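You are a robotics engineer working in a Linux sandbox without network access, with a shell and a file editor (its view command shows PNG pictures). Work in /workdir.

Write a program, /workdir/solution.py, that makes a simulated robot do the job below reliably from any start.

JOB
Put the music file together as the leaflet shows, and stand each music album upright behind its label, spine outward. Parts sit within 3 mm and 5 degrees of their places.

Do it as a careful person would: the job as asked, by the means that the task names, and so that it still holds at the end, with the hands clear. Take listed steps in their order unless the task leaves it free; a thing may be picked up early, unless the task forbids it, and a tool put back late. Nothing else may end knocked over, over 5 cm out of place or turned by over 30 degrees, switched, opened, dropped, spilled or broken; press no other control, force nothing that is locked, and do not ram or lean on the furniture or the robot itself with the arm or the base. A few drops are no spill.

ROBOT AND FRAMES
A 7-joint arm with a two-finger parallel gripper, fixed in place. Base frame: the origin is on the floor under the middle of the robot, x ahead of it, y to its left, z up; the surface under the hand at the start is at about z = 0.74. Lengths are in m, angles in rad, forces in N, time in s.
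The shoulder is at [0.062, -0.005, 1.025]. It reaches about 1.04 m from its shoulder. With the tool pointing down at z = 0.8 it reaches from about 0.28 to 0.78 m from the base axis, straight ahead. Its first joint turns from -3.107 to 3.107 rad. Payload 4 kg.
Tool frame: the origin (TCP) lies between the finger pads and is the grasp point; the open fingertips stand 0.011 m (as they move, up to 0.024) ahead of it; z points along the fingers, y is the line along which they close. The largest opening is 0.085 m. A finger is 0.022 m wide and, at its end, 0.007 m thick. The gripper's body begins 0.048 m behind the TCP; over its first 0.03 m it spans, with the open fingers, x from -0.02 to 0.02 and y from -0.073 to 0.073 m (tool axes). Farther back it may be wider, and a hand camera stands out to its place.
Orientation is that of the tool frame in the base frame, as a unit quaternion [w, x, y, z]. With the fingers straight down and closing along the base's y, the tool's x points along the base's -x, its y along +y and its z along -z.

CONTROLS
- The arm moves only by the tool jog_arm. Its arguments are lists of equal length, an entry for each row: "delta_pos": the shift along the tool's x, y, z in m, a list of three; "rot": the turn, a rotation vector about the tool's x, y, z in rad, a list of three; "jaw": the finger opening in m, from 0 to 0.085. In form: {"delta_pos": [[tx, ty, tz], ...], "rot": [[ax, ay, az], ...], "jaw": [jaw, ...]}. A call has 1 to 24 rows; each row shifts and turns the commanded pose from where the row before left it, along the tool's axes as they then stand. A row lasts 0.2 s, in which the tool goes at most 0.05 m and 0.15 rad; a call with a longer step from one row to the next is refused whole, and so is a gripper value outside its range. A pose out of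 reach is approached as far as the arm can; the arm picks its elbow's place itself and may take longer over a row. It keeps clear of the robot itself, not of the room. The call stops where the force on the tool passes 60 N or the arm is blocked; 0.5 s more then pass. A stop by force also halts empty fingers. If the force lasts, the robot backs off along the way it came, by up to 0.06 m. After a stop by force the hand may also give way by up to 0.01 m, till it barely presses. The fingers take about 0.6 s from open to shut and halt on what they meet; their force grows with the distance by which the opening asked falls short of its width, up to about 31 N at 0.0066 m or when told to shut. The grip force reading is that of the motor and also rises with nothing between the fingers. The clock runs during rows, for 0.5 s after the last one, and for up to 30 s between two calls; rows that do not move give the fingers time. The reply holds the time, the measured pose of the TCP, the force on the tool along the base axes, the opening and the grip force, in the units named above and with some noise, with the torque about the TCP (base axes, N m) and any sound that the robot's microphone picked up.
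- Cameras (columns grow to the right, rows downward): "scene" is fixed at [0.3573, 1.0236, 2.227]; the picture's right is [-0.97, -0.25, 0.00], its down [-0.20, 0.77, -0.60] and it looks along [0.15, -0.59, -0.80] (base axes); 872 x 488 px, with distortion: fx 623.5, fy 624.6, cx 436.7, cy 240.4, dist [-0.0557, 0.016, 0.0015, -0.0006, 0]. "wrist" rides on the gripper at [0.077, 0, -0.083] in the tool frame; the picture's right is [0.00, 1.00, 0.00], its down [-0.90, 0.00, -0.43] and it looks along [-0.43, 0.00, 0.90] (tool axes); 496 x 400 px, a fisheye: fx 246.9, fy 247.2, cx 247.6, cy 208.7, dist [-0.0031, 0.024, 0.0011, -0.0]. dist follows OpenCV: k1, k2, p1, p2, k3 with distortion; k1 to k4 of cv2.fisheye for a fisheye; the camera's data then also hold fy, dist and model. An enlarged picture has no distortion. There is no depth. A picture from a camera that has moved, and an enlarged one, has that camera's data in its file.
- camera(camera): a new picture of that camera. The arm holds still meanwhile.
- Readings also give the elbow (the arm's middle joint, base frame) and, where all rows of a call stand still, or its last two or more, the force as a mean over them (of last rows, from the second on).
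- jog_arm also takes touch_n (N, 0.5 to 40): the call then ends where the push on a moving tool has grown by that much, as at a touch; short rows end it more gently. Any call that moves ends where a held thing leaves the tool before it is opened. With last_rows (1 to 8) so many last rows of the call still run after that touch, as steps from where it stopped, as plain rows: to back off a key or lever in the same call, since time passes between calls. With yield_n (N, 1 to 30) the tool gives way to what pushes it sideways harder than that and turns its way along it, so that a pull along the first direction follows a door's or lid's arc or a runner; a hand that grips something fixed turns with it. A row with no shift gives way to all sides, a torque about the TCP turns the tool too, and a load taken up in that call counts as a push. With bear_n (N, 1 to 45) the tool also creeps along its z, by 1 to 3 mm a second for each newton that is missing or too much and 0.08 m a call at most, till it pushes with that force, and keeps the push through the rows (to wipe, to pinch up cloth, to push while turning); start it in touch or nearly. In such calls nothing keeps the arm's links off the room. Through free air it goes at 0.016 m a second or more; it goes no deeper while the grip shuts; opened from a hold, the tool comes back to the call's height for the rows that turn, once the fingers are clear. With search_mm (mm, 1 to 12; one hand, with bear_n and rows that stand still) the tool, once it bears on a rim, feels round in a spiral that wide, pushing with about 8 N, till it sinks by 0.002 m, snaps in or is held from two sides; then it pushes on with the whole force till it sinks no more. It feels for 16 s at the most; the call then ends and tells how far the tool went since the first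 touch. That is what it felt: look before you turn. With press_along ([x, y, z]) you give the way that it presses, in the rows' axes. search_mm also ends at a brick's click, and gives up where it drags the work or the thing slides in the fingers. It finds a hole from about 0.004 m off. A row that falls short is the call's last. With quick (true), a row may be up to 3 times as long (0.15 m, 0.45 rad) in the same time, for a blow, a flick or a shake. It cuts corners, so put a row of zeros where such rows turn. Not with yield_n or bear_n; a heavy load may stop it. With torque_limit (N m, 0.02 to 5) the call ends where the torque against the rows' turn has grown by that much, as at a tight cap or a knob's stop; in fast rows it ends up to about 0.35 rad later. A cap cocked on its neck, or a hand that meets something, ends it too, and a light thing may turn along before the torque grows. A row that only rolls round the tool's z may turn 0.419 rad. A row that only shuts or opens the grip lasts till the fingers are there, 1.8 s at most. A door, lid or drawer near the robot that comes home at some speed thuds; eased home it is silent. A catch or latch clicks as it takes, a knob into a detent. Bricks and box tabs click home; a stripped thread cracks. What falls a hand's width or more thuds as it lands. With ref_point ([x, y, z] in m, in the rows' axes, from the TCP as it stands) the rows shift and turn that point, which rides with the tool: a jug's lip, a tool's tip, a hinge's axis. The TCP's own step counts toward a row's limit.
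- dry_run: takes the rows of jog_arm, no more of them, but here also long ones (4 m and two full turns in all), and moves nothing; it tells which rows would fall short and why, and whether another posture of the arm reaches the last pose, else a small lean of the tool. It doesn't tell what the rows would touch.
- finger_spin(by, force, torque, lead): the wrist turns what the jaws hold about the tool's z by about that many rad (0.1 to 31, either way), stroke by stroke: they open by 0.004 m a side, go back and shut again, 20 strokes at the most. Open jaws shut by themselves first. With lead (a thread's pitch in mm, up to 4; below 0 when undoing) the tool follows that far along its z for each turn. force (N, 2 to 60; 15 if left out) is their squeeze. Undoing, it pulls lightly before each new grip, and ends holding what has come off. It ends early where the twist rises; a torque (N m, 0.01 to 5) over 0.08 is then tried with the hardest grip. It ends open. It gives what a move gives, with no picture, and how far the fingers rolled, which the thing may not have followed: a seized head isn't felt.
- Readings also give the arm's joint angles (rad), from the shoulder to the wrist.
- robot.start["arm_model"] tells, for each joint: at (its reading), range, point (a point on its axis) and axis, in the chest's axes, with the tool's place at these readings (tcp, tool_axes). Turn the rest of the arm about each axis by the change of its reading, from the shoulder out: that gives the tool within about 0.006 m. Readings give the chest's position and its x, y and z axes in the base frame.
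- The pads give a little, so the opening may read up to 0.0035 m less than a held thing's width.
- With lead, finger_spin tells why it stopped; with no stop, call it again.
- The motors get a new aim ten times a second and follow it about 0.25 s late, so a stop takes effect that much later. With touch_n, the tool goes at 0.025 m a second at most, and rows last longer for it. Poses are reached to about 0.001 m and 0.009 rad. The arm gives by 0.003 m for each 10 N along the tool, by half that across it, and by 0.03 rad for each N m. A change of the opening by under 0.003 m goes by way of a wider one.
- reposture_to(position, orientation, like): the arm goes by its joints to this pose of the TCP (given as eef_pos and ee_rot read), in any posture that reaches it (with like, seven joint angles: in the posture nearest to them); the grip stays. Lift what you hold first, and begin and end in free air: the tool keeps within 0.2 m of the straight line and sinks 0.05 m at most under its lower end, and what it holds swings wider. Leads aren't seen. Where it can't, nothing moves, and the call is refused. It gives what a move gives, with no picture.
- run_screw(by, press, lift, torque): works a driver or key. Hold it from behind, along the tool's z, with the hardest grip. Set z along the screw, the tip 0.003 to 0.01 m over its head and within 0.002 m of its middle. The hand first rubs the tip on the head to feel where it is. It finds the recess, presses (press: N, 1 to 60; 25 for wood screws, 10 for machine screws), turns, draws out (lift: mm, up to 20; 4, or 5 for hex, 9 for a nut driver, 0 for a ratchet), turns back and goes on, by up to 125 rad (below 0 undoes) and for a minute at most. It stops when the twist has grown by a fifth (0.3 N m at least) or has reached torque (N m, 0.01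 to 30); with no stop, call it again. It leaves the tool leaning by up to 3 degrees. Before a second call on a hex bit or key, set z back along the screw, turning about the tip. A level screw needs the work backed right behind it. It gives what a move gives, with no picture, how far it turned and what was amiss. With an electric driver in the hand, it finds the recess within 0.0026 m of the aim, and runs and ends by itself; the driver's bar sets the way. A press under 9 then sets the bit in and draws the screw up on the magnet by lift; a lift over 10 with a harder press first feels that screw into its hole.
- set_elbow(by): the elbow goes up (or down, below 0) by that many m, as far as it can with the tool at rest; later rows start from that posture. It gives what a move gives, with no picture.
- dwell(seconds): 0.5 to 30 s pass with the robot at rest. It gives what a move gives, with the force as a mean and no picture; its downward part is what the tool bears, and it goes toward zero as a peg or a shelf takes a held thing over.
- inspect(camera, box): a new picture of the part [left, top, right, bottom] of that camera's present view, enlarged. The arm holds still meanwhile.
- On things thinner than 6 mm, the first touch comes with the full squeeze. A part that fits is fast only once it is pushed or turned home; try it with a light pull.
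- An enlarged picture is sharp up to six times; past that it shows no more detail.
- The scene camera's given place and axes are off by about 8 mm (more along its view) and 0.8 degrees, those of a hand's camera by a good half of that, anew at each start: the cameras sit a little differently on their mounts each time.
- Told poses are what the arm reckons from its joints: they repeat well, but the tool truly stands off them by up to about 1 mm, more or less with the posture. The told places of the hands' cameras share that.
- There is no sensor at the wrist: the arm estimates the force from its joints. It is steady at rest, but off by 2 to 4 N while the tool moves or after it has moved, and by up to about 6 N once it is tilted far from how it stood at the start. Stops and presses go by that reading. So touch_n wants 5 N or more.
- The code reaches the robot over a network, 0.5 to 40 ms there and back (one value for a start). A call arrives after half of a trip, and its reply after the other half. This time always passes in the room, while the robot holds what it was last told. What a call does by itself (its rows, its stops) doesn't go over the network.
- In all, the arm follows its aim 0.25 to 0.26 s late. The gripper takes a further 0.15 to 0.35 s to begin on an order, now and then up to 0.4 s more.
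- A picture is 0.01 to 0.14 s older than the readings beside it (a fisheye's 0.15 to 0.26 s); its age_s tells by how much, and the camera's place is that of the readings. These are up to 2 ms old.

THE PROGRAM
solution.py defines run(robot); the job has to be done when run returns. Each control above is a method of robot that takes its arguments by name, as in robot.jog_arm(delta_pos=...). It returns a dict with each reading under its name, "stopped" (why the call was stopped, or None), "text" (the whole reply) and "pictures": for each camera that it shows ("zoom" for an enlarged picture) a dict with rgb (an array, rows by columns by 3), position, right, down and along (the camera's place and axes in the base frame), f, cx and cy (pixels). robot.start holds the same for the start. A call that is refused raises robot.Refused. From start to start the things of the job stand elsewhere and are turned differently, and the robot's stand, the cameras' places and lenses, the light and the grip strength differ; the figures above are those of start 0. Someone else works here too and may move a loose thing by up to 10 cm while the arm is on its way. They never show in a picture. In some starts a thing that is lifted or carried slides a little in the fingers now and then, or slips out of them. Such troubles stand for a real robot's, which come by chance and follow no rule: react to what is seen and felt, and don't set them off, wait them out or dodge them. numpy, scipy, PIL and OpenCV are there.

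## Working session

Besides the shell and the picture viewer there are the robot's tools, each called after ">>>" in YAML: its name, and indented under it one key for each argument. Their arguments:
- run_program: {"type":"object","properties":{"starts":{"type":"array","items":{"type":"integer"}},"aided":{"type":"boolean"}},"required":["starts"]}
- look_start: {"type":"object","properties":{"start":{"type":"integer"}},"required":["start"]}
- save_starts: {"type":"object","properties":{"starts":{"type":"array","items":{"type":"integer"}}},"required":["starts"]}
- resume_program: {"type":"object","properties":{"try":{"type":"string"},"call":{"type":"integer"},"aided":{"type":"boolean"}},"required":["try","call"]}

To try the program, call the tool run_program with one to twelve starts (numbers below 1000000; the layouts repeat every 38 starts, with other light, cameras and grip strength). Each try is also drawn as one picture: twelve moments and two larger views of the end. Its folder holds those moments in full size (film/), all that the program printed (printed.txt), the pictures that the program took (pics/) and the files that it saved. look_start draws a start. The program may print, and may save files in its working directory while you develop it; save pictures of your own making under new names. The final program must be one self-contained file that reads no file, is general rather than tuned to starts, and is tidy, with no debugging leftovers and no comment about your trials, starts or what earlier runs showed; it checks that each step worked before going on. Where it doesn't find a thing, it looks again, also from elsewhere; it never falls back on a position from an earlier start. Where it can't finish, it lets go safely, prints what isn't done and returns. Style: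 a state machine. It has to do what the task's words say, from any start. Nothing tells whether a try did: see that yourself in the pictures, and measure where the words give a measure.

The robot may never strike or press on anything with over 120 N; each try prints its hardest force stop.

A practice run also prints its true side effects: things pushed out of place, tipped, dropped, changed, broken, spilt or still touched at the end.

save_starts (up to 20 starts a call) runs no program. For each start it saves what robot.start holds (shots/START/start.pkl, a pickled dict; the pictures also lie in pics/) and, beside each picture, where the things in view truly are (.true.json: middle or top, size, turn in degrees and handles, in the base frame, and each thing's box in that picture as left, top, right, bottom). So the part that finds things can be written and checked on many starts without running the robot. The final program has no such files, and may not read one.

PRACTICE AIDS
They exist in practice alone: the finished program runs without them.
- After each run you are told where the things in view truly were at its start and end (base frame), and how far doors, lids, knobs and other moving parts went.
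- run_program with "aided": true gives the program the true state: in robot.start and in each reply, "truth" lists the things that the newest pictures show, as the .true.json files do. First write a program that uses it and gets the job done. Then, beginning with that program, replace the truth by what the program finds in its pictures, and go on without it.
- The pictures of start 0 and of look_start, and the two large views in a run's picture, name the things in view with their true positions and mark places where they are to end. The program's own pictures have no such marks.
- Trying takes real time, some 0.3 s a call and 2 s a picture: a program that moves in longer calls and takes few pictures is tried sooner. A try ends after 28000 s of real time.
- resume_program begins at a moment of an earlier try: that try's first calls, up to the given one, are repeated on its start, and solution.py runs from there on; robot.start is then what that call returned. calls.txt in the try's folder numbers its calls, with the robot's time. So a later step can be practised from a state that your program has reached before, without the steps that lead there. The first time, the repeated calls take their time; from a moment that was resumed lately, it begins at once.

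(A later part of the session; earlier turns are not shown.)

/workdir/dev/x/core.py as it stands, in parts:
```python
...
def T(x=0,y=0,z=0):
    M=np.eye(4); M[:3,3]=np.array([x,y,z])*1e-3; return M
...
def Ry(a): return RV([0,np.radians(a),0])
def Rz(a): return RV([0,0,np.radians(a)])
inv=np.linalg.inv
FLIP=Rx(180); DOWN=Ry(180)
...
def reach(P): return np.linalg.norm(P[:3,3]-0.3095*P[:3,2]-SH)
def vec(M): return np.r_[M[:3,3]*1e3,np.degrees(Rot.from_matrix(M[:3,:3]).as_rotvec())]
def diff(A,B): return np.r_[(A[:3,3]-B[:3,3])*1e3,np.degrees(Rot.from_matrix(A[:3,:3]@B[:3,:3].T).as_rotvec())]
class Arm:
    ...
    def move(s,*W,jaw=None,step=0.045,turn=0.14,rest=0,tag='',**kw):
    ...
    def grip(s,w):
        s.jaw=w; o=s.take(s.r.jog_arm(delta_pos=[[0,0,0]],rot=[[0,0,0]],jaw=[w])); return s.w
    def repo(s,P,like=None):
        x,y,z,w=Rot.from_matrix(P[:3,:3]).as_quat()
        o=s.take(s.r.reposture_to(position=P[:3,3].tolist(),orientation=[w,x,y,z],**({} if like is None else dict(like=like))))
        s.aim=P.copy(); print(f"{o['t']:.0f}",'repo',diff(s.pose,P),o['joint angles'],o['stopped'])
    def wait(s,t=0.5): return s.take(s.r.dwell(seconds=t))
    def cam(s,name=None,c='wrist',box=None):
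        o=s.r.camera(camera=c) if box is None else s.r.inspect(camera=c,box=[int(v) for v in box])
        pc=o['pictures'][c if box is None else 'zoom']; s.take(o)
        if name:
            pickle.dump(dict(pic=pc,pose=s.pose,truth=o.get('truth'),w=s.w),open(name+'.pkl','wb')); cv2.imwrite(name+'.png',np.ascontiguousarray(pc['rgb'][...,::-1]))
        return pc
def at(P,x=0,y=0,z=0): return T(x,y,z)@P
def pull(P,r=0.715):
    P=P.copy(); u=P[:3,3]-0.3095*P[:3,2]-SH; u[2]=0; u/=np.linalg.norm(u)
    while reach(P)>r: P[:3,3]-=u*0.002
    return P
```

```bash
cd /workdir; cat > dev/x/exp2.py <<'E'
class W: pass
class Quit(Exception): pass
def run(robot):
    try: run_(robot)
    except Quit: print('gave up')
def run_(robot):
    a=Arm(robot); w=W(); w.things=[]; w.held=None; a.verbose=False
    def hook(o):
        TT=o.get('truth') or []
        for name in set(t['name'] for t in TT):
            A=[t for t in TT if t['name']==name]; L=[u for u in w.things if u['name']==name]
            n={'file divider':4,'file label':5,'music album':5}.get(name,1)
            pos=lambda u:(a.pose@w.hc)[:3] if u is w.held else np.array(u['centre'])
            pairs=sorted(((np.linalg.norm(pos(u)-t['centre']),i,j) for i,t in enumerate(A) for j,u in enumerate(L)))
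            ui=set();uj=set()
            for d,i,j in pairs:
                if i in ui or j in uj or (len(L)<n and d>0.01): continue
                ui.add(i);uj.add(j);t,u=A[i],L[j]
                if u is not w.held and (d>0.0018 or abs(t['yaw']-u['yaw'])>1.5 or abs(t['tilt']-u['tilt'])>1.5): print('   MOVED',o['t'],name,u['centre'],'->',t['centre'],t['yaw'],t['tilt'])
                u.update(t)
                if u is w.held and d>0.002:
                    h=inv(a.pose)@np.r_[t['centre'],1]; print('   SLID',o['t'],(h-w.hc)[:3]*1e3,t['yaw'],t['tilt'],'w',a.w); w.hc=h
            for i,t in enumerate(A):
                if i not in ui: w.things.append(dict(t))
        if 'heard' in o.get('text',''): print('   TEXT',o['t'],[l for l in o['text'].split('\n') if 'heard' in l])
    a.hook=hook; hook(robot.start)
    def get(n): return [u for u in w.things if u['name']==n]
    def hold(u):
        g=a.grip(0); w.held=u; w.hc=inv(a.pose)@np.r_[u['centre'],1]; print(a.o['t'],'grip',u['name'],g,a.o['grip_force'])
        if g<0.001: quit()
    def quit(): a.cam('fail'); a.cam('fails','scene'); raise Quit
    def go(*P,**kw):
        if not a.move(*P,**kw): quit()
    pan=get('mirror panel')[0]; F0=T(pan['centre'][0]*1e3-11,pan['centre'][1]*1e3-338,747)
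    def FILE():
        f=get('music file')
        if not f: return F0
        f=f[0]; return T(f['centre'][0]*1e3,f['centre'][1]*1e3,747)@Rz(f['yaw']+90)
    def rel(u): return (inv(FILE())@np.r_[u['centre'],1])[:3]*1e3,u['yaw'],u['tilt']
    def look(name): a.wait(); a.cam(name)
    def lower(path,z0,z1,dirn,tag,step=1.5,thr=2.5):
        log=[]; go(path(z0+3),path(z0),step=0.02,rest=3); f0=a.F.copy(); e0=diff(a.pose,path(z0))[2]; z=z0; ok=True; n=0
        def sig(): 
            v=(a.F[2]-f0[2],diff(a.pose,path(z))[2]-e0); log.append('%.1f:%.1f/%.1f'%(z,*v)); return v[0]
        while z>z1 and ok:
            z=max(z1,z-step); go(path(z),rest=2)
            if sig()>thr:
                if dirn is None: ok=False; break
                for amp in (1.5,2.5,3.5):
                    d=dirn*amp; P=path(z); n+=1
                    go(at(P,*d),at(P,*d),at(P,*-d),at(P,*-d),P,step=0.0013,rest=2); log.append('S%.1f'%amp)
                    if sig()<thr: break
                else: ok=False
                if n>6: ok=False
        print('  ',tag,ok,' '.join(log)); return ok
    a.repo(T(450,0,1100)@FLIP,[0,0.3,0,1.4,0,1.4,0])
    go(F0@T(-60,0,290)@Ry(-20)@FLIP); look('file0')
    # panel
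    c=np.array(pan['centre'])*1e3; P=T(c[0],c[1],753); G=T(-8,0,128)@Ry(-15)@FLIP
    go(pull(at(P@G,z=120)),jaw=0.024,tag='over'); look('p0'); c=np.array(pan['centre'])*1e3; P=T(c[0],c[1],753)
    go(at(P@G,x=-15,z=62),P@G,step=0.02,tag='at'); hold(pan); G=inv(P)@a.pose; G=T(G[0,3]*1e3,0,G[2,3]*1e3)@Ry(-15)@FLIP; a.cam('p1')
    go(at(P@G,x=-10,z=35),step=0.015,tag='lift'); go(at(P@G,x=-70,z=170),tag='lift2'); look('p2')
    s=90 if FILE()[1,3]>=0 else -90
    def ppath(z,u,th,dx=0):
        lean=0
        while True:
            Q=F@T(82.8+dx,0,137)@Ry(-lean)@Rz(s)@T(u,0,z-137)@Ry(th)@T(-77.5,0,0)@G
            if reach(Q)<0.727: return Q
            lean+=0.25
    F=FILE(); go(ppath(175,77.5,0,-40),tag='carry'); look('p3'); F=FILE()
    go(ppath(147,75.5,5.5),tag='hover'); look('p4'); F=FILE(); X=F[:3,0]
    if not lower(lambda z:ppath(z,75.5,5.5),140,130,X,'panel A'): quit()
    go(ppath(130,78,5.5),ppath(133,78.5,3.5),step=0.002,rest=2); print('   side',a.F,rel(pan))
    if not lower(lambda z:ppath(z,78.5,3.5),133,121,X,'panel B'): quit()
    go(ppath(122,77.5,0),step=0.002,turn=0.02)
    lower(lambda z:ppath(z,77.5,0),119,18,None,'panel down',step=10,thr=8); lower(lambda z:ppath(z,77.5,0),17,6,None,'panel seat',thr=5); a.cam('p5'); w.held=None
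    a.grip(0.02); go(pull(at(a.aim,z=62),0.728),tag='up'); print('PANEL',rel(pan))
    go(FILE()@T(-60,0,300)@Ry(-20)@FLIP); look('p6')
    # dividers
    for k,d in enumerate(sorted(get('file divider'),key=lambda d:d['centre'][1])):
        c=np.array(d['centre'])*1e3; P=T(c[0],c[1],753); G=T(5,0,119)@Ry(-20)@FLIP
        go(pull(at(P@G,z=130)),jaw=0.02,tag='over'); look(f'd{k}0')
        c=np.array(d['centre'])*1e3; P=T(c[0],c[1],753)
        go(at(P@G,z=40),P@G,step=0.02,tag='at'); hold(d); G=inv(P)@a.pose; G=T(G[0,3]*1e3,0,G[2,3]*1e3)@Ry(-20)@FLIP; a.cam(f'd{k}1')
        go(at(P@G,x=-5,z=35),step=0.015,tag='lift'); go(at(P@G,x=-30,z=160),tag='lift2')
        y=-48+32*k
        def dpath(z,u,th): return F@T(u,y,z)@Ry(-th)@T(78.5,0,0)@G
        F=FILE(); go(dpath(166,-105,0),tag='carry'); go(dpath(150,-85,8),tag='hover'); look(f'd{k}2'); F=FILE(); Y=F[:3,1]
        go(dpath(100,-82,8),dpath(93,-75.5,8),step=0.02)
        if not lower(lambda z:dpath(z,-75.5,8),89,77,Y,'div A'): quit()
        go(dpath(72,-77,0),step=0.002,turn=0.03)
        if not lower(lambda z:dpath(z,-77,0),64,52,Y,'div B'): quit()
        lower(lambda z:dpath(z,-77,0),49,18,None,'div down',step=10,thr=8); lower(lambda z:dpath(z,-77,0),17,6,None,'div seat',thr=5); w.held=None
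        a.grip(0.016); go(at(a.aim,z=90),tag='up'); look(f'd{k}3'); print('DIV',rel(d))
    # labels
    L=sorted(get('file label'),key=lambda d:d['centre'][1])
    for k,(i,y) in enumerate([(0,0),(1,64),(2,-64),(3,-32),(4,32)]):
        d=L[i]; c=np.array(d['centre'])*1e3; P=T(c[0],c[1],753); G=T(0,0,71)@Rz(90)@FLIP
        go(at(P@G,z=170),jaw=0.02,tag='over'); go(at(P@G,z=40),tag='over'); look(f'l{k}0')
        c=np.array(d['centre'])*1e3; P=T(c[0],c[1],753)
        go(P@G,step=0.02,tag='at'); hold(d); G=inv(P)@a.pose; G=T(0,G[1,3]*1e3,G[2,3]*1e3)@Rz(90)@FLIP; a.cam(f'l{k}1')
        go(at(P@G,z=35),step=0.015,tag='lift')
        def lpath(z,dx=0): return F@T(-84.3+dx,y,z)@G
        F=FILE(); go(at(P@G,z=115),lpath(121,-25),tag='carry'); go(lpath(95,-4),tag='hover'); look(f'l{k}2'); F=FILE()
        go(lpath(84,-3),lpath(83.5,0),step=0.004)
        if not lower(lambda z:lpath(min(z,83.5)),83,72,F[:3,1],'label'): quit()
        lower(lambda z:lpath(z,-0.7),56,42,None,'label seat',thr=5); w.held=None
        a.grip(0.012); go(at(a.aim,z=90),tag='up'); print('LABEL',rel(d))
    # albums
    go(FILE()@T(-60,-100,330)@Ry(-20)@FLIP); look('a')
    L=sorted(get('music album'),key=lambda d:d['centre'][1]); YS=dict(zip(map(id,L),[32,-32,64,0,-64]))
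    def back(P,r=0.72):
        while reach(P)>r: P=at(P,x=-2)
        return P
    G2=T(-105,0,148)@Ry(-55)@DOWN@T(0,0,14)
    def slotscore(d):
        P=T(*np.array(d['centre'][:2])*1e3,753); return min(reach(P@G2)-0.26,0.725-reach(P@T(40,0,200)@DOWN))
    first=max(L,key=slotscore); S0=T(*np.array(first['centre'][:2])*1e3,753); a.verbose=True
    for k,d in enumerate([first]+[d for d in L if d is not first]):
        P=T(*np.array(d['centre'][:2])*1e3,753)
        go(back(P@T(0,0,300)@FLIP),jaw=0.03,tag='over'); look(f'a{k}0'); P=T(*np.array(d['centre'][:2])*1e3,753)
        Q=back(P@T(0,0,140)@FLIP); G=inv(P)@Q
        go(back(at(Q,z=45)),Q,step=0.02,tag='at'); hold(d); a.cam(f'a{k}1')
        go(back(at(Q,z=55)),step=0.02,tag='lift'); go(back(at(Q,z=170)),tag='lift2')
        az=np.arctan2(Q[1,3],Q[0,3]); H=T(500*np.cos(az),500*np.sin(az),1140)
        go(H@FLIP,H@Rz(-90)@FLIP,H@Rz(-180)@FLIP,tag='yaw'); look(f'a{k}2')
        S=S0.copy()
        while reach(at(S@Rz(180)@G,z=55))>0.722: S=at(S,x=-2)
        Q=S@Rz(180)@G
        go(back(at(Q,z=170)),tag='over slot'); go(at(Q,z=55),tag='over slot'); a.verbose=False
        if not lower(lambda z:at(Q,z=z),49,38,S[:3,1],'slot'): quit()
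        lower(lambda z:at(Q,z=z),5,-6,None,'slot seat',thr=3); w.held=None; a.verbose=True
        a.grip(0.03); go(back(at(Q,z=60)),tag='up'); print('SET',d['centre'],d['yaw'],d['tilt'],vec(S)[:3])
        Q=S@G2; go(at(Q@T(0,0,-50),z=40),tag='to corner'); look(f'a{k}3'); go(Q@T(0,0,-40),Q,step=0.02,tag='corner'); hold(d); a.cam(f'a{k}4')
        G=inv(S@Rz(180)@T(0,0,74)@Ry(90)@T(0,0,-105))@Q
        go(at(Q,z=55),step=0.02,tag='lift'); go(at(Q,z=180),tag='lift2')
        az=np.arctan2(Q[1,3],Q[0,3]); H=T(480*np.cos(az),480*np.sin(az),1200)
        go(H@DOWN,tag='pitch'); go(H@Rz(90)@DOWN,H@Rz(180)@DOWN,tag='roll')
        y=YS[id(d)]
        def apath(z): return F@T(1.4,y,z)@G
        F=FILE(); go(apath(240),tag='carry'); go(apath(150),tag='hover'); look(f'a{k}5'); F=FILE(); a.verbose=False
        if not lower(apath,145,18,None,'album',step=10,thr=4): quit()
        lower(apath,17,4,None,'album seat',thr=3); w.held=None; a.verbose=True
        a.grip(0.022); go(a.aim@T(0,0,-50),at(a.aim@T(0,0,-50),z=40),tag='off'); print('ALBUM',rel(d))
    look('end')
    for u in w.things: print(u['name'],*rel(u))
E
cat dev/x/core.py dev/x/exp2.py > solution.py
```

```text
(no output)
```

>>> run_program:
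  starts: [0]
  aided: true

```text
start 0: the program ran to its end; ended at 949 s after 758 calls; force stops 0; side effects: none; picture: runs/013_start0/film.png
truly, at the start (base frame, m): mirror panel middle [0.635, 0.338, 0.833], turned 0.0 degrees; file divider middle [0.635, 0.299, 0.815], turned -90.0 degrees; file divider middle [0.635, 0.259, 0.815], turned -90.0 degrees; file divider middle [0.635, 0.219, 0.815], turned -90.0 degrees; file divider middle [0.635, 0.179, 0.815], turned -90.0 degrees; file label middle [0.47, 0.212, 0.784], turned -90.0 degrees; music album middle [0.605, -0.265, 0.827], turned -90.0 degrees; file label middle [0.47, 0.356, 0.784], turned -90.0 degrees; music album middle [0.605, -0.357, 0.827], turned -90.0 degrees; file label middle [0.47, 0.164, 0.784], turned -90.0 degrees; music album middle [0.605, -0.219, 0.827], turned -90.0 degrees; file label middle [0.47, 0.308, 0.784], turned -90.0 degrees; music album middle [0.605, -0.311, 0.827], turned -90.0 degrees; file label middle [0.47, 0.26, 0.784], turned -90.0 degrees; music album middle [0.605, -0.173, 0.827], turned -90.0 degrees; music file middle [0.624, 0.0, 0.818], turned -90.0 degrees
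truly, at the end (base frame, m): mirror panel middle [0.707, 0.001, 0.839], turned 90.0 degrees; file divider middle [0.625, -0.047, 0.821], turned -90.0 degrees; file label middle [0.539, 0.065, 0.826], turned -90.0 degrees; music album middle [0.624, 0.065, 0.864], turned -90.0 degrees; file label middle [0.538, 0.033, 0.826], turned -90.0 degrees; music album middle [0.625, 0.033, 0.864], turned -90.0 degrees; file label middle [0.538, 0.001, 0.826], turned -90.0 degrees; music album middle [0.626, 0.002, 0.864], turned -90.0 degrees; file label middle [0.538, -0.031, 0.826], turned -90.0 degrees; music album middle [0.625, -0.03, 0.864], turned -90.0 degrees; file label middle [0.539, -0.063, 0.826], turned -90.0 degrees; music album middle [0.626, -0.062, 0.864], turned -90.0 degrees; music file middle [0.624, 0.001, 0.818], turned -90.0 degrees; music project board middle [0.585, 0.0, 0.743], turned -90.0 degrees; book block middle [0.605, -0.264, 0.772], turned -90.0 degrees; label strip middle [0.465, 0.26, 0.757], turned 0.0 degrees
 corner [ 511. -265.  893.] err [ 0.63  1.   -0.87  0.11  0.08 -0.2 ] F [-1.7 -0.1 -0.6] w 0.0304 j [-1.72  1.2  -1.35  2.22 -0.81 -0.42 -1.15] r 0.329
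906.8 grip music album 0.014 30.1
908 lift [ 511. -265.  948.] err [ 0.83  0.9  -0.77 -0.1   0.23 -0.31] F [-0.8 -0.4 -4.1] w 0.014 j [-1.75  0.96 -1.35  2.18 -0.99 -0.25 -1.14] r 0.341
910 lift2 [ 511. -265. 1073.] err [ 1.03  0.5  -1.37 -0.05  0.23 -0.15] F [-0.6 -0.5 -4.3] w 0.014 j [-1.72  0.34 -1.    2.   -1.02  0.45 -1.46] r 0.396
   SLID 912.8 [2.1  0.45 0.19] 90.0 34 w 0.014
913 pitch [ 426. -221. 1200.] err [ 1.11 -0.38 -0.4  -0.23 -0.57 -0.11] F [-0.6 -0.5 -4.8] w 0.014 j [-0.82  0.33 -0.46  1.    0.15  1.83 -2.72] r 0.643
919 roll [ 426. -221. 1200.] err [ 0.81  0.52 -1.6  -0.11  0.11 -0.34] F [-1.1 -0.8 -4.8] w 0.014 j [-1.1   0.47 -1.11  0.98  0.45  1.9   0.19] r 0.643
921 carry [ 559.  -63. 1186.] err [ 1.47 -0.   -1.83 -0.18  0.45 -0.18] F [-1.4 -0.4 -3.4] w 0.014 j [-1.31  0.22 -1.37  1.52  0.26  0.97 -0.07] r 0.526
922 hover [ 559.  -63. 1096.] err [ 1.57  0.3  -0.93 -0.07  0.31 -0.14] F [-0.5 -0.1 -4. ] w 0.014 j [-1.23  0.25 -1.26  1.78  0.33  0.69 -0.14] r 0.459
   SLID 927.7 [-1.73 -1.04 -0.34] -90.0 0 w 0.014
   album True 135.0:0.7/0.1 125.0:0.7/0.2 115.0:0.2/0.3 105.0:0.9/0.0 95.0:1.6/0.4 85.0:0.2/0.2 75.0:0.8/0.3 65.0:0.5/0.4 55.0:0.3/0.3 45.0:0.9/-0.1 35.0:0.8/0.1 25.0:0.8/0.0 18.0:0.7/0.1
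   album seat False 15.5:0.8/0.2 14.0:1.3/0.4 12.5:5.6/1.8
   MOVED 946.6 music album [0.626, -0.062, 0.864] -> [0.626, -0.06, 0.864] -90.0 1
   MOVED 947.8 music album [0.626, -0.06, 0.864] -> [0.626, -0.062, 0.864] -90.0 0
948 off [ 531.  -63. 1039.] err [ 1.25  0.9  -0.89 -0.18  0.09 -0.18] F [-0.5 -0.9 -0.4] w 0.0224 j [-1.28  0.23 -1.25  1.99  0.36  0.48 -0.16] r 0.400
ALBUM (array([  2., -63., 117.]), -90.0, 0)
file label [-85.  64.  79.] -90.0 0
file label [-86.  32.  79.] -90.0 0
file label [-86.   0.  79.] -90.0 0
file label [-86. -32.  79.] -90.0 0
file label [-85. -64.  79.] -90.0 0
music file [ 0.  0. 71.] -90.0 0
file divider [ 1. 48. 74.] -90.0 0
file divider [ 1. 16. 74.] -90.0 0
file divider [  2. -16.  74.] -90.0 0
file divider [  1. -48.  74.] -90.0 0
mirror panel [83.  0. 92.] 90.0 0
music album [  0.  64. 117.] -90.0 0
music album [  1.  32. 117.] -90.0 0
music album [  2.   1. 117.] -90.0 0
music album [  1. -31. 117.] -90.0 0
music album [  2. -63. 117.] -90.0 0
panel block [ 11. 259.  15.] -90.0 0
label strip [-159.  259.   10.] 0.0 0
book block [ -19. -265.   25.] -90.0 0
```

```bash
cd /workdir; cat runs/013_start0/printed.txt | cut -c1-250 | head -120
```

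```text
8 repo [-0.3  -0.7   0.   -0.11  0.11 -0.11] [-0.051, 0.187, -0.058, 1.477, 0.012, 1.48, -0.009] None
17.1 grip mirror panel 0.0041 27.2
   panel A True 138.5:1.0/-0.1 137.0:-0.1/-0.3 135.5:-0.4/-0.1 134.0:-0.8/0.1 132.5:-0.5/-0.0 131.0:0.2/-0.3 130.0:0.7/-0.6
   side [ 0.56 -2.3  -2.1 ] (array([ 82.,   6., 218.]), 90.0, 4)
   panel B True 131.5:0.3/-0.7 130.0:0.5/-1.3 128.5:1.5/-0.7 127.0:1.0/-1.0 125.5:1.7/-0.5 124.0:1.4/-0.9 122.5:1.8/-0.5 121.0:1.1/-0.4
   panel down True 109.0:-0.2/0.1 99.0:0.5/-0.1 89.0:-0.6/0.3 79.0:-0.2/-0.2 69.0:0.4/-0.1 59.0:-0.7/-0.4 49.0:-0.7/0.1 39.0:-0.6/-0.6 29.0:-0.2/-0.6 19.0:0.4/-0.2 18.0:0.9/-0.5
   panel seat False 15.5:0.0/-0.1 14.0:-0.6/-0.3 12.5:-0.2/0.0 11.0:1.8/1.2 9.5:3.1/2.5 8.0:6.6/3.8
PANEL (array([83.,  1., 92.]), 90.0, 0)
86.0 grip file divider 0.0041 27.7
   div A True 87.5:0.1/-0.2 86.0:0.0/-0.2 84.5:0.6/0.0 83.0:0.7/0.0 81.5:0.6/0.1 80.0:0.1/0.1 78.5:-0.8/0.2 77.0:-1.0/0.5
   div B True 62.5:-0.2/-0.5 61.0:0.2/-0.1 59.5:0.0/0.0 58.0:0.6/-0.2 56.5:0.2/-0.2 55.0:-0.3/-0.3 53.5:-0.5/-0.3 52.0:-0.5/-0.3
   div down True 39.0:-1.3/0.8 29.0:-0.8/-0.1 19.0:-0.2/0.5 18.0:-0.3/0.3
   div seat False 15.5:0.5/-0.4 14.0:0.7/-0.3 12.5:0.5/-0.4 11.0:2.3/0.5 9.5:5.1/2.0
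DIV (array([  2., -48.,  74.]), -90.0, 0)
140.2 grip file divider 0.0041 27.5
   div A True 87.5:0.2/0.1 86.0:-1.6/0.3 84.5:-0.4/0.0 83.0:0.2/0.2 81.5:-0.2/0.7 80.0:0.3/0.4 78.5:0.2/0.5 77.0:0.2/0.7
   div B True 62.5:0.3/0.1 61.0:0.1/0.2 59.5:-0.1/0.0 58.0:0.3/0.0 56.5:0.5/0.2 55.0:0.0/0.2 53.5:0.4/0.3 52.0:0.8/0.5
   div down True 39.0:-1.8/0.6 29.0:-2.0/0.4 19.0:-0.9/0.4 18.0:-0.6/0.2
   div seat False 15.5:0.5/0.2 14.0:-0.3/0.1 12.5:-0.4/0.3 11.0:-0.2/0.7 9.5:3.5/2.2 8.0:5.0/3.7 6.5:7.8/5.2
DIV (array([  2., -15.,  74.]), -90.0, 0)
197.4 grip file divider 0.0041 28.0
   div A True 87.5:0.4/-0.1 86.0:0.2/0.1 84.5:0.2/-0.1 83.0:0.3/0.0 81.5:1.1/0.2 80.0:0.7/0.0 78.5:1.1/0.3 77.0:0.7/0.4
   div B True 62.5:-0.2/-0.1 61.0:-1.1/0.2 59.5:-1.0/0.2 58.0:-0.6/0.1 56.5:-0.3/0.3 55.0:0.2/0.4 53.5:0.4/0.4 52.0:-0.6/0.4
   div down True 39.0:-0.6/-0.2 29.0:0.4/0.5 19.0:-0.3/0.3 18.0:0.2/0.0
   div seat False 15.5:0.0/0.1 14.0:0.6/0.4 12.5:0.9/0.5 11.0:-0.5/0.7 9.5:2.2/2.1 8.0:5.9/3.6
DIV (array([ 1., 17., 74.]), -90.0, 0)
253.2 grip file divider 0.0041 27.3
   div A True 87.5:0.7/-0.3 86.0:0.6/-0.1 84.5:1.1/-0.3 83.0:0.8/-0.2 81.5:1.3/0.2 80.0:1.0/0.0 78.5:0.5/0.0 77.0:0.3/0.3
   div B True 62.5:0.6/0.2 61.0:0.1/0.5 59.5:0.4/0.4 58.0:0.9/0.4 56.5:0.3/0.6 55.0:0.3/0.7 53.5:0.7/0.6 52.0:0.9/0.5
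   div down True 39.0:-0.3/0.6 29.0:0.1/0.6 19.0:0.2/0.2 18.0:-0.5/-0.1
   div seat False 15.5:-0.2/0.2 14.0:-0.2/0.3 12.5:1.0/0.4 11.0:1.6/0.4 9.5:2.6/1.3 8.0:5.4/2.8
DIV (array([ 1., 49., 74.]), -90.0, 0)
309.8 grip file label 0.0028 25.7
   label True 81.5:0.4/0.1 80.0:1.0/-0.3 78.5:0.1/0.1 77.0:-0.5/-0.6 75.5:-0.2/-0.1 74.0:-0.2/-0.8 72.5:-0.4/-0.2 72.0:-0.2/0.4
   label seat False 54.5:0.4/-0.1 53.0:0.1/0.3 51.5:-0.5/-0.3 50.0:-0.2/0.2 48.5:-0.8/0.8 47.0:0.8/0.2 45.5:2.4/1.2 44.0:5.0/2.7
LABEL (array([-85.,   1.,  79.]), -90.0, 0)
346.8 grip file label 0.0028 25.9
   label True 81.5:0.5/-0.5 80.0:1.5/-0.2 78.5:1.1/-0.8 77.0:-0.4/-0.2 75.5:-0.3/-0.8 74.0:0.6/-0.2 72.5:-0.3/-0.9 72.0:-0.2/-0.3
   label seat False 54.5:-0.5/0.0 53.0:-0.4/-0.5 51.5:0.6/0.6 50.0:0.5/0.5 48.5:1.1/0.5 47.0:0.6/0.2 45.5:3.5/1.1 44.0:6.4/2.6
LABEL (array([-85.,  65.,  79.]), -90.0, 0)
385.1 grip file label 0.0028 25.9
   label True 81.5:0.1/0.6 80.0:-0.2/0.9 78.5:0.3/0.2 77.0:0.1/0.7 75.5:0.2/0.1 74.0:-1.2/0.7 72.5:-0.7/-0.1 72.0:-0.7/0.5
   label seat False 54.5:0.6/0.4 53.0:0.9/0.7 51.5:0.9/0.0 50.0:1.2/0.8 48.5:0.2/0.1 47.0:0.6/0.6 45.5:1.0/0.4 44.0:4.0/1.9 42.5:6.3/3.4
LABEL (array([-85., -64.,  79.]), -90.0, 0)
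423.7 grip file label 0.0028 26.1
   label True 81.5:-0.6/-0.6 80.0:-0.2/0.2 78.5:0.4/-0.5 77.0:-0.1/0.1 75.5:-0.6/-0.5 74.0:-0.3/0.0 72.5:-0.1/-0.5 72.0:-1.1/0.2
   label seat False 54.5:0.8/-0.5 53.0:0.8/-0.7 51.5:0.3/-0.4 50.0:0.1/0.2 48.5:0.3/-0.2 47.0:0.2/0.0 45.5:2.8/0.5 44.0:4.6/2.0 42.5:7.5/3.4
LABEL (array([-85., -31.,  79.]), -90.0, 0)
462.1 grip file label 0.0028 26.0
   label True 81.5:0.8/0.5 80.0:0.8/-0.2 78.5:-0.0/0.3 77.0:-0.2/0.6 75.5:0.5/-0.2 74.0:1.5/1.1 72.5:1.1/0.2 72.0:1.0/0.7
   label seat False 54.5:-1.0/0.5 53.0:-0.5/0.1 51.5:-1.4/0.6 50.0:-0.0/0.2 48.5:-0.3/0.3 47.0:-0.9/-0.2 45.5:0.6/1.2 44.0:4.7/2.7 42.5:6.2/4.2
LABEL (array([-86.,  32.,  79.]), -90.0, 0)
502 over [ 605. -265. 1053.] err [-0.5   0.4   0.7   0.23  0.11 -0.11] F [-1.2 -0.3 -1.7] w 0.03 j [-0.45  0.77  0.01  0.68 -0.01  1.69  0.46] r 0.690
506 at [ 605. -265.  893.] err [ 0.    0.5   1.    0.11  0.11 -0.11] F [-0.9 -1.   0. ] w 0.03 j [-0.45  0.83  0.01  1.08 -0.01  1.23  0.46] r 0.628
507.2 grip music album 0.014 30.4
508 lift [ 605. -265.  948.] err [ 0.    1.1   1.1   0.11  0.11 -0.11] F [ 0.2  0.1 -4. ] w 0.014 j [-0.45  0.79  0.01  0.98 -0.01  1.37  0.45] r 0.645
510 lift2 [ 605. -265. 1063.] err [-0.7   0.2  -1.    0.11  0.34 -0.11] F [ 0.7 -1.3 -4.7] w 0.014 j [-0.45  0.78  0.01  0.64 -0.01  1.73  0.46] r 0.695
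516 yaw [ 458. -201. 1140.] err [-0.09  1.01  0.7  -0.    0.    0.23] F [-0.2 -1.  -5.1] w 0.014 j [-0.1   0.34  0.57  1.19 -0.18  1.67 -2.51] r 0.613
519 over slot [ 605. -265. 1063.] err [-0.1   1.    0.3  -0.   -0.    0.34] F [-1.7  0.6 -4.7] w 0.014 j [-0.29  0.79  0.53  0.66 -0.37  1.75 -2.53] r 0.695
521 over slot [ 605. -265.  948.] err [-0.6   0.4  -0.2  -0.    0.11  0.34] F [ 0.1 -0.8 -3.7] w 0.014 j [-0.24  0.81  0.49  1.   -0.36  1.4  -2.48] r 0.645
   slot True 47.5:-0.6/0.2 46.0:-0.9/0.6 44.5:-0.4/0.1 43.0:-1.6/0.8 41.5:-1.6/-0.2 40.0:-1.7/0.2 38.5:-0.5/0.0 38.0:-0.7/0.5
   slot seat False 3.5:0.5/-1.0 2.0:0.7/-0.5 0.5:1.0/0.2 -1.0:5.2/1.4
541 up [ 605. -265.  953.] err [-1.1   0.2   1.4  -0.11  0.23  0.11] F [-1.3 -0.9 -0.3] w 0.0304 j [-0.24  0.81  0.5   0.99 -0.36  1.42 -2.48] r 0.647
SET [0.604, -0.264, 0.827] 90.0 90 [ 605. -265.  753.]
543 to corner [ 471. -265.  962.] err [-0.91  0.5   0.85  0.   -0.03 -0.  ] F [-0.7 -1.2  0.3] w 0.0304 j [-0.9   0.38  0.17  2.27 -1.7   0.86 -0.63] r 0.324
546 corner [ 511. -265.  893.] err [-0.37  0.7   0.43 -0.05  0.08  0.1 ] F [-2.  -0.5  0.8] w 0.0304 j [-0.82  0.6   0.15  2.25 -1.98  0.89 -0.38] r 0.329
547.2 grip music album 0.014 31.2
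548 lift [ 511. -265.  948.] err [-0.17  1.6   0.13 -0.21  0.38  0.15] F [-0.5 -0.2 -5.2] w 0.014 j [-0.82  0.45  0.14  2.21 -1.81  0.8  -0.61] r 0.341
550 lift2 [ 511. -265. 1073.] err [-1.07  0.6   0.03  0.05 -0.03 -0.1 ] F [-1.2 -0.9 -3.3] w 0.014 j [-0.78  0.18  0.18  2.03 -1.34  0.78 -1.23] r 0.396
552 pitch [ 426. -221. 1200.] err [-0.99  0.42  2.1  -0.23 -0.57  0.  ] F [-0.9 -0.6 -3.5] w 0.014 j [-0.27  0.29  0.45  1.02 -0.14  1.84 -2.48] r 0.643
557 roll [ 426. -221. 1200.] err [-0.09  0.52  0.3   0.    0.34  0.11] F [-0.7  0.2 -5.1] w 0.014 j [-0.57  0.3  -0.04  1.    0.02  1.84  0.53] r 0.643
560 carry [ 559.   65. 1186.] err [-0.13 -0.5   0.57 -0.11  0.45 -0.03] F [-1.2  0.  -2.7] w 0.014 j [-0.11  0.05 -0.32  1.54  0.16  0.97 -0.26] r 0.528
561 hover [ 559.   65. 1096.] err [ 0.27 -0.    1.17  0.11  0.09  0.03] F [-0.9 -0.5 -3.3] w 0.014 j [-0.1   0.08 -0.31  1.8   0.23  0.68 -0.34] r 0.461
   album True 135.0:-1.1/-0.1 125.0:0.0/0.3 115.0:-0.4/0.3 105.0:1.1/0.0 95.0:0.5/0.5 85.0:-0.3/0.0 75.0:0.3/0.0 65.0:-0.6/0.4 55.0:0.2/0.0 45.0:-0.0/0.3 35.0:0.7/0.1 25.0:0.4/-0.3 18.0:0.9/0.0
   album seat False 15.5:-0.7/-0.4 14.0:-1.1/-0.4 12.5:-1.4/-0.3 11.0:-0.1/0.3 9.5:3.6/1.8
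590 off [ 531.   65. 1036.] err [-0.35 -0.    0.31 -0.14  0.09  0.07] F [-1.8 -0.4  0.4] w 0.0224 j [-0.1   0.08 -0.33  2.01  0.34  0.48 -0.48] r 0.400
ALBUM (array([  0.,  65., 117.]), -90.0, 0)
594 over [ 591. -357. 1053.] err [0.1  0.5  0.3  0.23 0.   0.  ] F [-0.6 -0.1 -1.2] w 0.0304 j [-0.63  0.94 -0.19  0.35  0.15  1.86  0.56] r 0.719
597 at [ 605. -357.  893.] err [-0.4  -0.2   0.3   0.11  0.11 -0.  ] F [-0.7 -0.8 -1.4] w 0.0304 j [-0.66  0.97 -0.23  0.81  0.19  1.38  0.49] r 0.671
598.3 grip music album 0.014 30.5
600 lift [ 605. -357.  948.] err [-0.2   0.3   0.5   0.11  0.11 -0.  ] F [-0.3  0.1 -4.1] w 0.014 j [-0.65  0.94 -0.23  0.69  0.18  1.52  0.51] r 0.688
601 lift2 [ 585. -357. 1063.] err [-0.6   0.7   0.5   0.23  0.11  0.  ] F [ 0.2 -1.  -5.1] w 0.014 j [-0.63  0.93 -0.21  0.34  0.17  1.88  0.56] r 0.720
609 yaw [ 431. -254. 1140.] err [-0.12  0.3   1.2  -0.23  0.11  0.11] F [-0.7 -0.6 -4.2] w 0.014 j [-0.41  0.33  0.3   1.16 -0.09  1.66 -2.45] r 0.615
611 over slot [ 605. -265. 1063.] err [-0.4   0.8   0.3  -0.23  0.11  0.23] F [-0.5  0.2 -3.1] w 0.014 j [-0.37  0.78  0.26  0.65 -0.17  1.73 -2.61] r 0.695
612 over slot [ 605. -265.  948.] err [-0.5   1.1   0.4  -0.23  0.11  0.23] F [ 0.8 -0.6 -4.1] w 0.014 j [-0.34  0.79  0.26  1.   -0.18  1.37 -2.58] r 0.645
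   slot True 47.5:0.3/0.1 46.0:0.4/0.5 44.5:0.8/0.1 43.0:0.4/0.0 41.5:0.6/0.4 40.0:0.1/-0.1 38.5:-0.2/0.3 38.0:-0.0/-0.2
   slot seat False 3.5:-0.3/0.3 2.0:-0.3/0.8 0.5:-0.8/0.2 -1.0:0.9/1.0 -2.5:5.5/2.4
634 up [ 605. -265.  953.] err [-1.3   0.5   0.6  -0.23  0.    0.11] F [-0.5 -0.2 -1.5] w 0.0304 j [-0.35  0.78  0.25  0.99 -0.17  1.38 -2.58] r 0.647
SET [0.603, -0.264, 0.827] 90.0 90 [ 605. -265.  753.]
637 to corner [ 471. -265.  962.] err [-1.41  0.    0.35 -0.26 -0.03 -0.  ] F [-2.3  0.  -0.9] w 0.0304 j [-1.18  0.39 -0.17  2.26 -1.7   0.72 -0.6 ] r 0.324
639 corner [ 511. -265.  893.] err [-1.07  0.9  -0.37 -0.1   0.08 -0.05] F [-1.5 -0.2 -1.2] w 0.0304 j [-1.04  0.61 -0.14  2.24 -2.03  0.73 -0.28] r 0.329
640.9 grip music album 0.014 31.0
642 lift [ 511. -265.  948.] err [-0.97  0.7  -0.37 -0.2   0.33 -0.11] F [-1.3  0.3 -4. ] w 0.014 j [-1.09  0.46 -0.21  2.2  -1.83  0.64 -0.55] r 0.341
644 lift2 [ 511. -265. 1073.] err [ 0.23  0.3   0.33 -0.25  0.33 -0.26] F [-1.  -0.7 -3.9] w 0.014 j [-0.99  0.19 -0.07  2.02 -1.3   0.72 -1.26] r 0.396
647 pitch [ 426. -221. 1200.] err [ 0.01  0.42  1.2   0.11 -0.46  0.  ] F [-0.9 -0.2 -3.7] w 0.014 j [-0.43  0.29  0.19  1.01 -0.06  1.83 -2.55] r 0.643
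652 roll [ 426. -221. 1200.] err [ 0.41 -0.18  0.8   0.    0.11 -0.11] F [ 0.3 -0.6 -4.1] w 0.014 j [-0.74  0.32 -0.33  0.99  0.11  1.85  0.46] r 0.643
654 carry [ 559.   33. 1186.] err [ 0.27  1.    0.37 -0.03  0.56  0.11] F [-0.8 -0.6 -3.2] w 0.014 j [-0.39  0.05 -0.52  1.54  0.11  0.96 -0.15] r 0.525
655 hover [ 559.   33. 1096.] err [-0.13  1.   -0.33  0.11  0.34  0.03] F [-0.6 -1.  -4.2] w 0.014 j [-0.37  0.08 -0.5   1.8   0.18  0.67 -0.23] r 0.457
   album True 135.0:-0.1/-0.3 125.0:-0.8/0.3 115.0:0.6/0.0 105.0:-0.4/0.1 95.0:-0.1/0.6 85.0:0.1/0.5 75.0:0.8/0.8 65.0:0.8/0.5 55.0:-0.1/0.6 45.0:0.0/-0.5 35.0:0.2/0.0 25.0:0.5/0.3 18.0:1.2/-0.4
   album seat False 15.5:0.8/0.2 14.0:0.5/-0.1 12.5:0.8/0.4 11.0:2.5/1.1 9.5:8.2/2.6
   MOVED 683.6 music album [0.624, 0.067, 0.864] -> [0.624, 0.065, 0.864] -90.0 0
684 off [ 531.   33. 1036.] err [-0.75  0.8   0.21  0.   -0.02  0.  ] F [-0.4 -1.3 -1.7] w 0.0224 j [-0.4   0.07 -0.54  2.02  0.26  0.46 -0.32] r 0.395
ALBUM (array([  1.,  33., 117.]), -90.0, 0)
686 over [ 605. -311. 1053.] err [-0.3   0.3   1.2   0.23  0.11  0.  ] F [-1.5 -0.5  0.5] w 0.0304 j [-0.6   0.89 -0.35  0.48  0.27  1.8   0.44] r 0.709
690 at [ 605. -311.  893.] err [-0.3   0.6  -0.5   0.    0.23 -0.  ] F [-0.4 -1.5 -1.2] w 0.0304 j [-0.67  0.92 -0.37  0.96  0.3   1.31  0.35] r 0.648
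690.9 grip music album 0.014 31.4
692 lift [ 605. -311.  948.] err [-0.1   1.   -0.7   0.11  0.23 -0.  ] F [-1.1 -0.2 -4. ] w 0.014 j [-0.65  0.88 -0.37  0.85  0.28  1.45  0.38] r 0.665
693 lift2 [ 605. -311. 1063.] err [-0.1   1.1  -0.6   0.    0.23 -0.  ] F [-0.2 -1.  -4.6] w 0.014 j [-0.59  0.9  -0.34  0.43  0.28  1.84  0.44] r 0.714
700 yaw [ 445. -229. 1140.] err [ 0.31  1.19 -0.2   0.23  0.23  0.23] F [-0.6 -0.3 -4.7] w 0.014 j [-0.44  0.33  0.15  1.16 -0.05  1.66 -2.56] r 0.614
703 over slot [ 605. -265. 1063.] err [ 0.2   0.7  -0.1   0.11  0.23  0.11] F [-0.7 -0.6 -5.1] w 0.014 j [-0.41  0.78  0.13  0.64 -0.09  1.73 -2.65] r 0.695
704 over slot [ 605. -265.  948.] err [-0.3   0.2   0.7   0.11 -0.    0.23] F [ 0.1 -0.2 -3.4] w 0.014 j [-0.41  0.79  0.1   0.99 -0.07  1.37 -2.64] r 0.645
   slot True 47.5:0.1/0.4 46.0:-0.2/0.5 44.5:0.3/0.4 43.0:0.3/0.6 41.5:-0.8/0.7 40.0:0.4/0.2 38.5:0.1/0.5 38.0:0.1/0.0
   slot seat False 3.5:0.3/0.1 2.0:0.4/0.3 0.5:1.6/0.2 -1.0:2.6/1.7 -2.5:6.0/2.9
724 up [ 605. -265.  953.] err [-0.6   0.7  -0.8  -0.11  0.23  0.11] F [-0.8 -0.9 -1.3] w 0.0304 j [-0.4   0.78  0.13  0.98 -0.09  1.38 -2.63] r 0.647
SET [0.604, -0.264, 0.827] 90.0 90 [ 605. -265.  753.]
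727 to corner [ 471. -265.  962.] err [-0.31  0.4  -0.05 -0.3   0.23 -0.16] F [-0.3 -0.3 -1.1] w 0.0304 j [-1.89  0.85 -1.33  2.24 -0.93 -0.1  -1.2 ] r 0.324
730 corner [ 511. -265.  893.] err [-0.67  1.   -0.97 -0.2   0.23 -0.11] F [-1.2 -1.  -0.5] w 0.0304 j [-1.72  1.16 -1.32  2.22 -0.76 -0.39 -1.21] r 0.329
731.0 grip music album 0.014 31.2
732 lift [ 511. -265.  948.] err [ 0.13  0.9  -0.37  0.15  0.38 -0.05] F [-0.1 -0.7 -4.6] w 0.014 j [-1.74  0.93 -1.31  2.18 -0.93 -0.2  -1.22] r 0.341
734 lift2 [ 511. -265. 1073.] err [-0.67  1.1  -0.97 -0.1  -0.03 -0.05] F [-1.4 -0.6 -3.2] w 0.014 j [-1.77  0.37 -1.07  2.01 -0.97  0.41 -1.5 ] r 0.396
```

View /workdir/runs/013_start0/film.png

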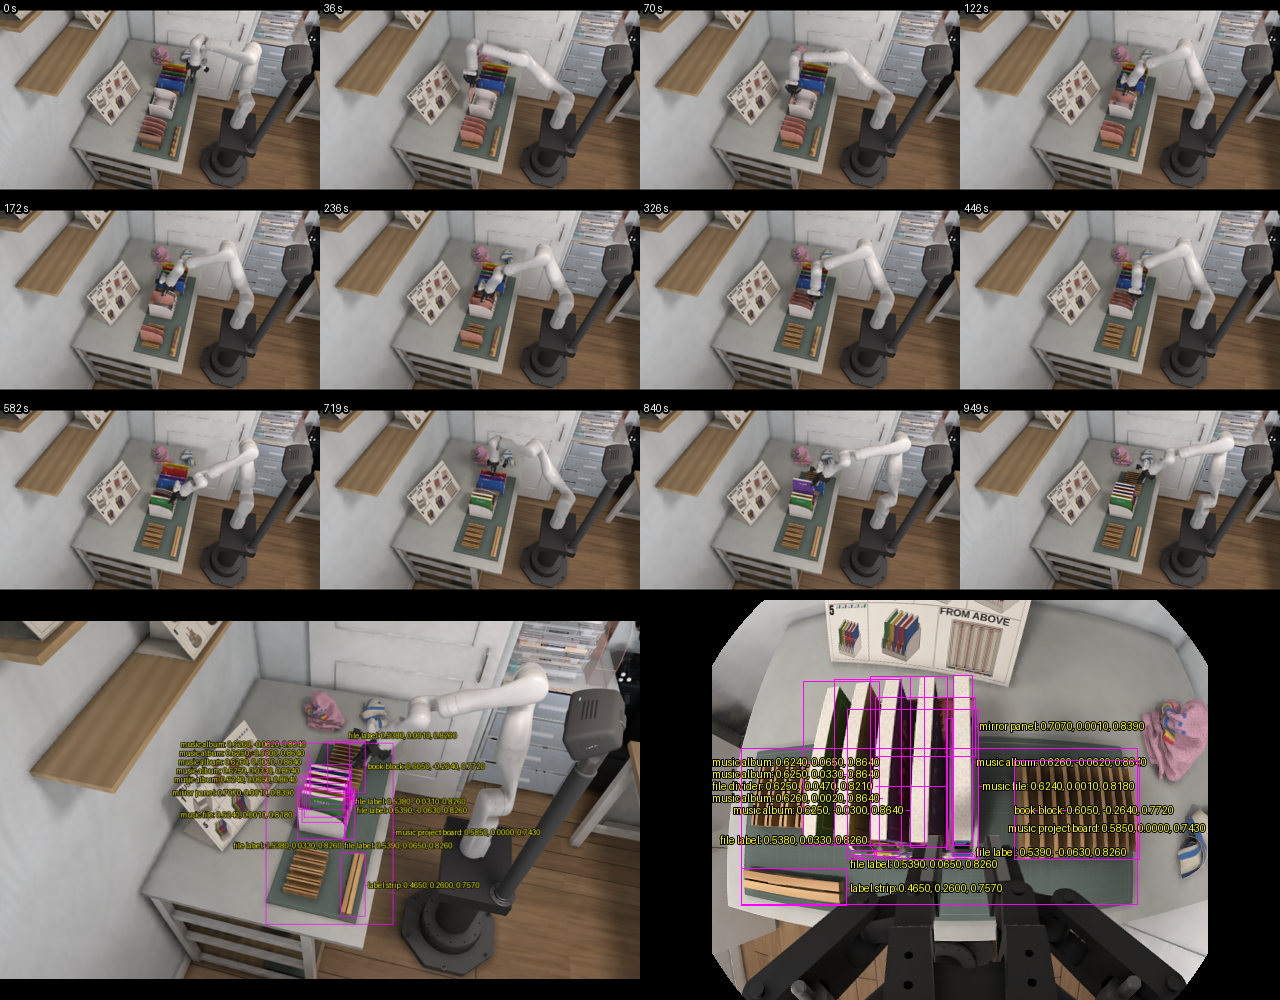

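```bash
cd /workdir; python3 - <<'E'
s=open('dev/x/exp2.py').read()
s=s.replace("        go(back(P@T(0,0,300)@FLIP),jaw=0.03,tag='over')","        a.repo(T(450,-150,1130)@FLIP,[-0.32,0.3,0,1.3,0,1.5,0.32])\n        go(back(P@T(0,0,300)@FLIP),jaw=0.03,tag='over')")
s=s.replace("a.verbose=True","a.verbose=False").replace("if u is w.held and d>0.002:","if u is w.held and d>0.0025:")
s=s.replace("print('  ',tag,ok,' '.join(log))","print('  ',tag,ok,' '.join(log) if n or (not ok and 'seat' not in tag) else log[-1])")
open('dev/x/exp2.py','w').write(s)
E
cat dev/x/core.py dev/x/exp2.py > solution.py
```

```text
(no output)
```

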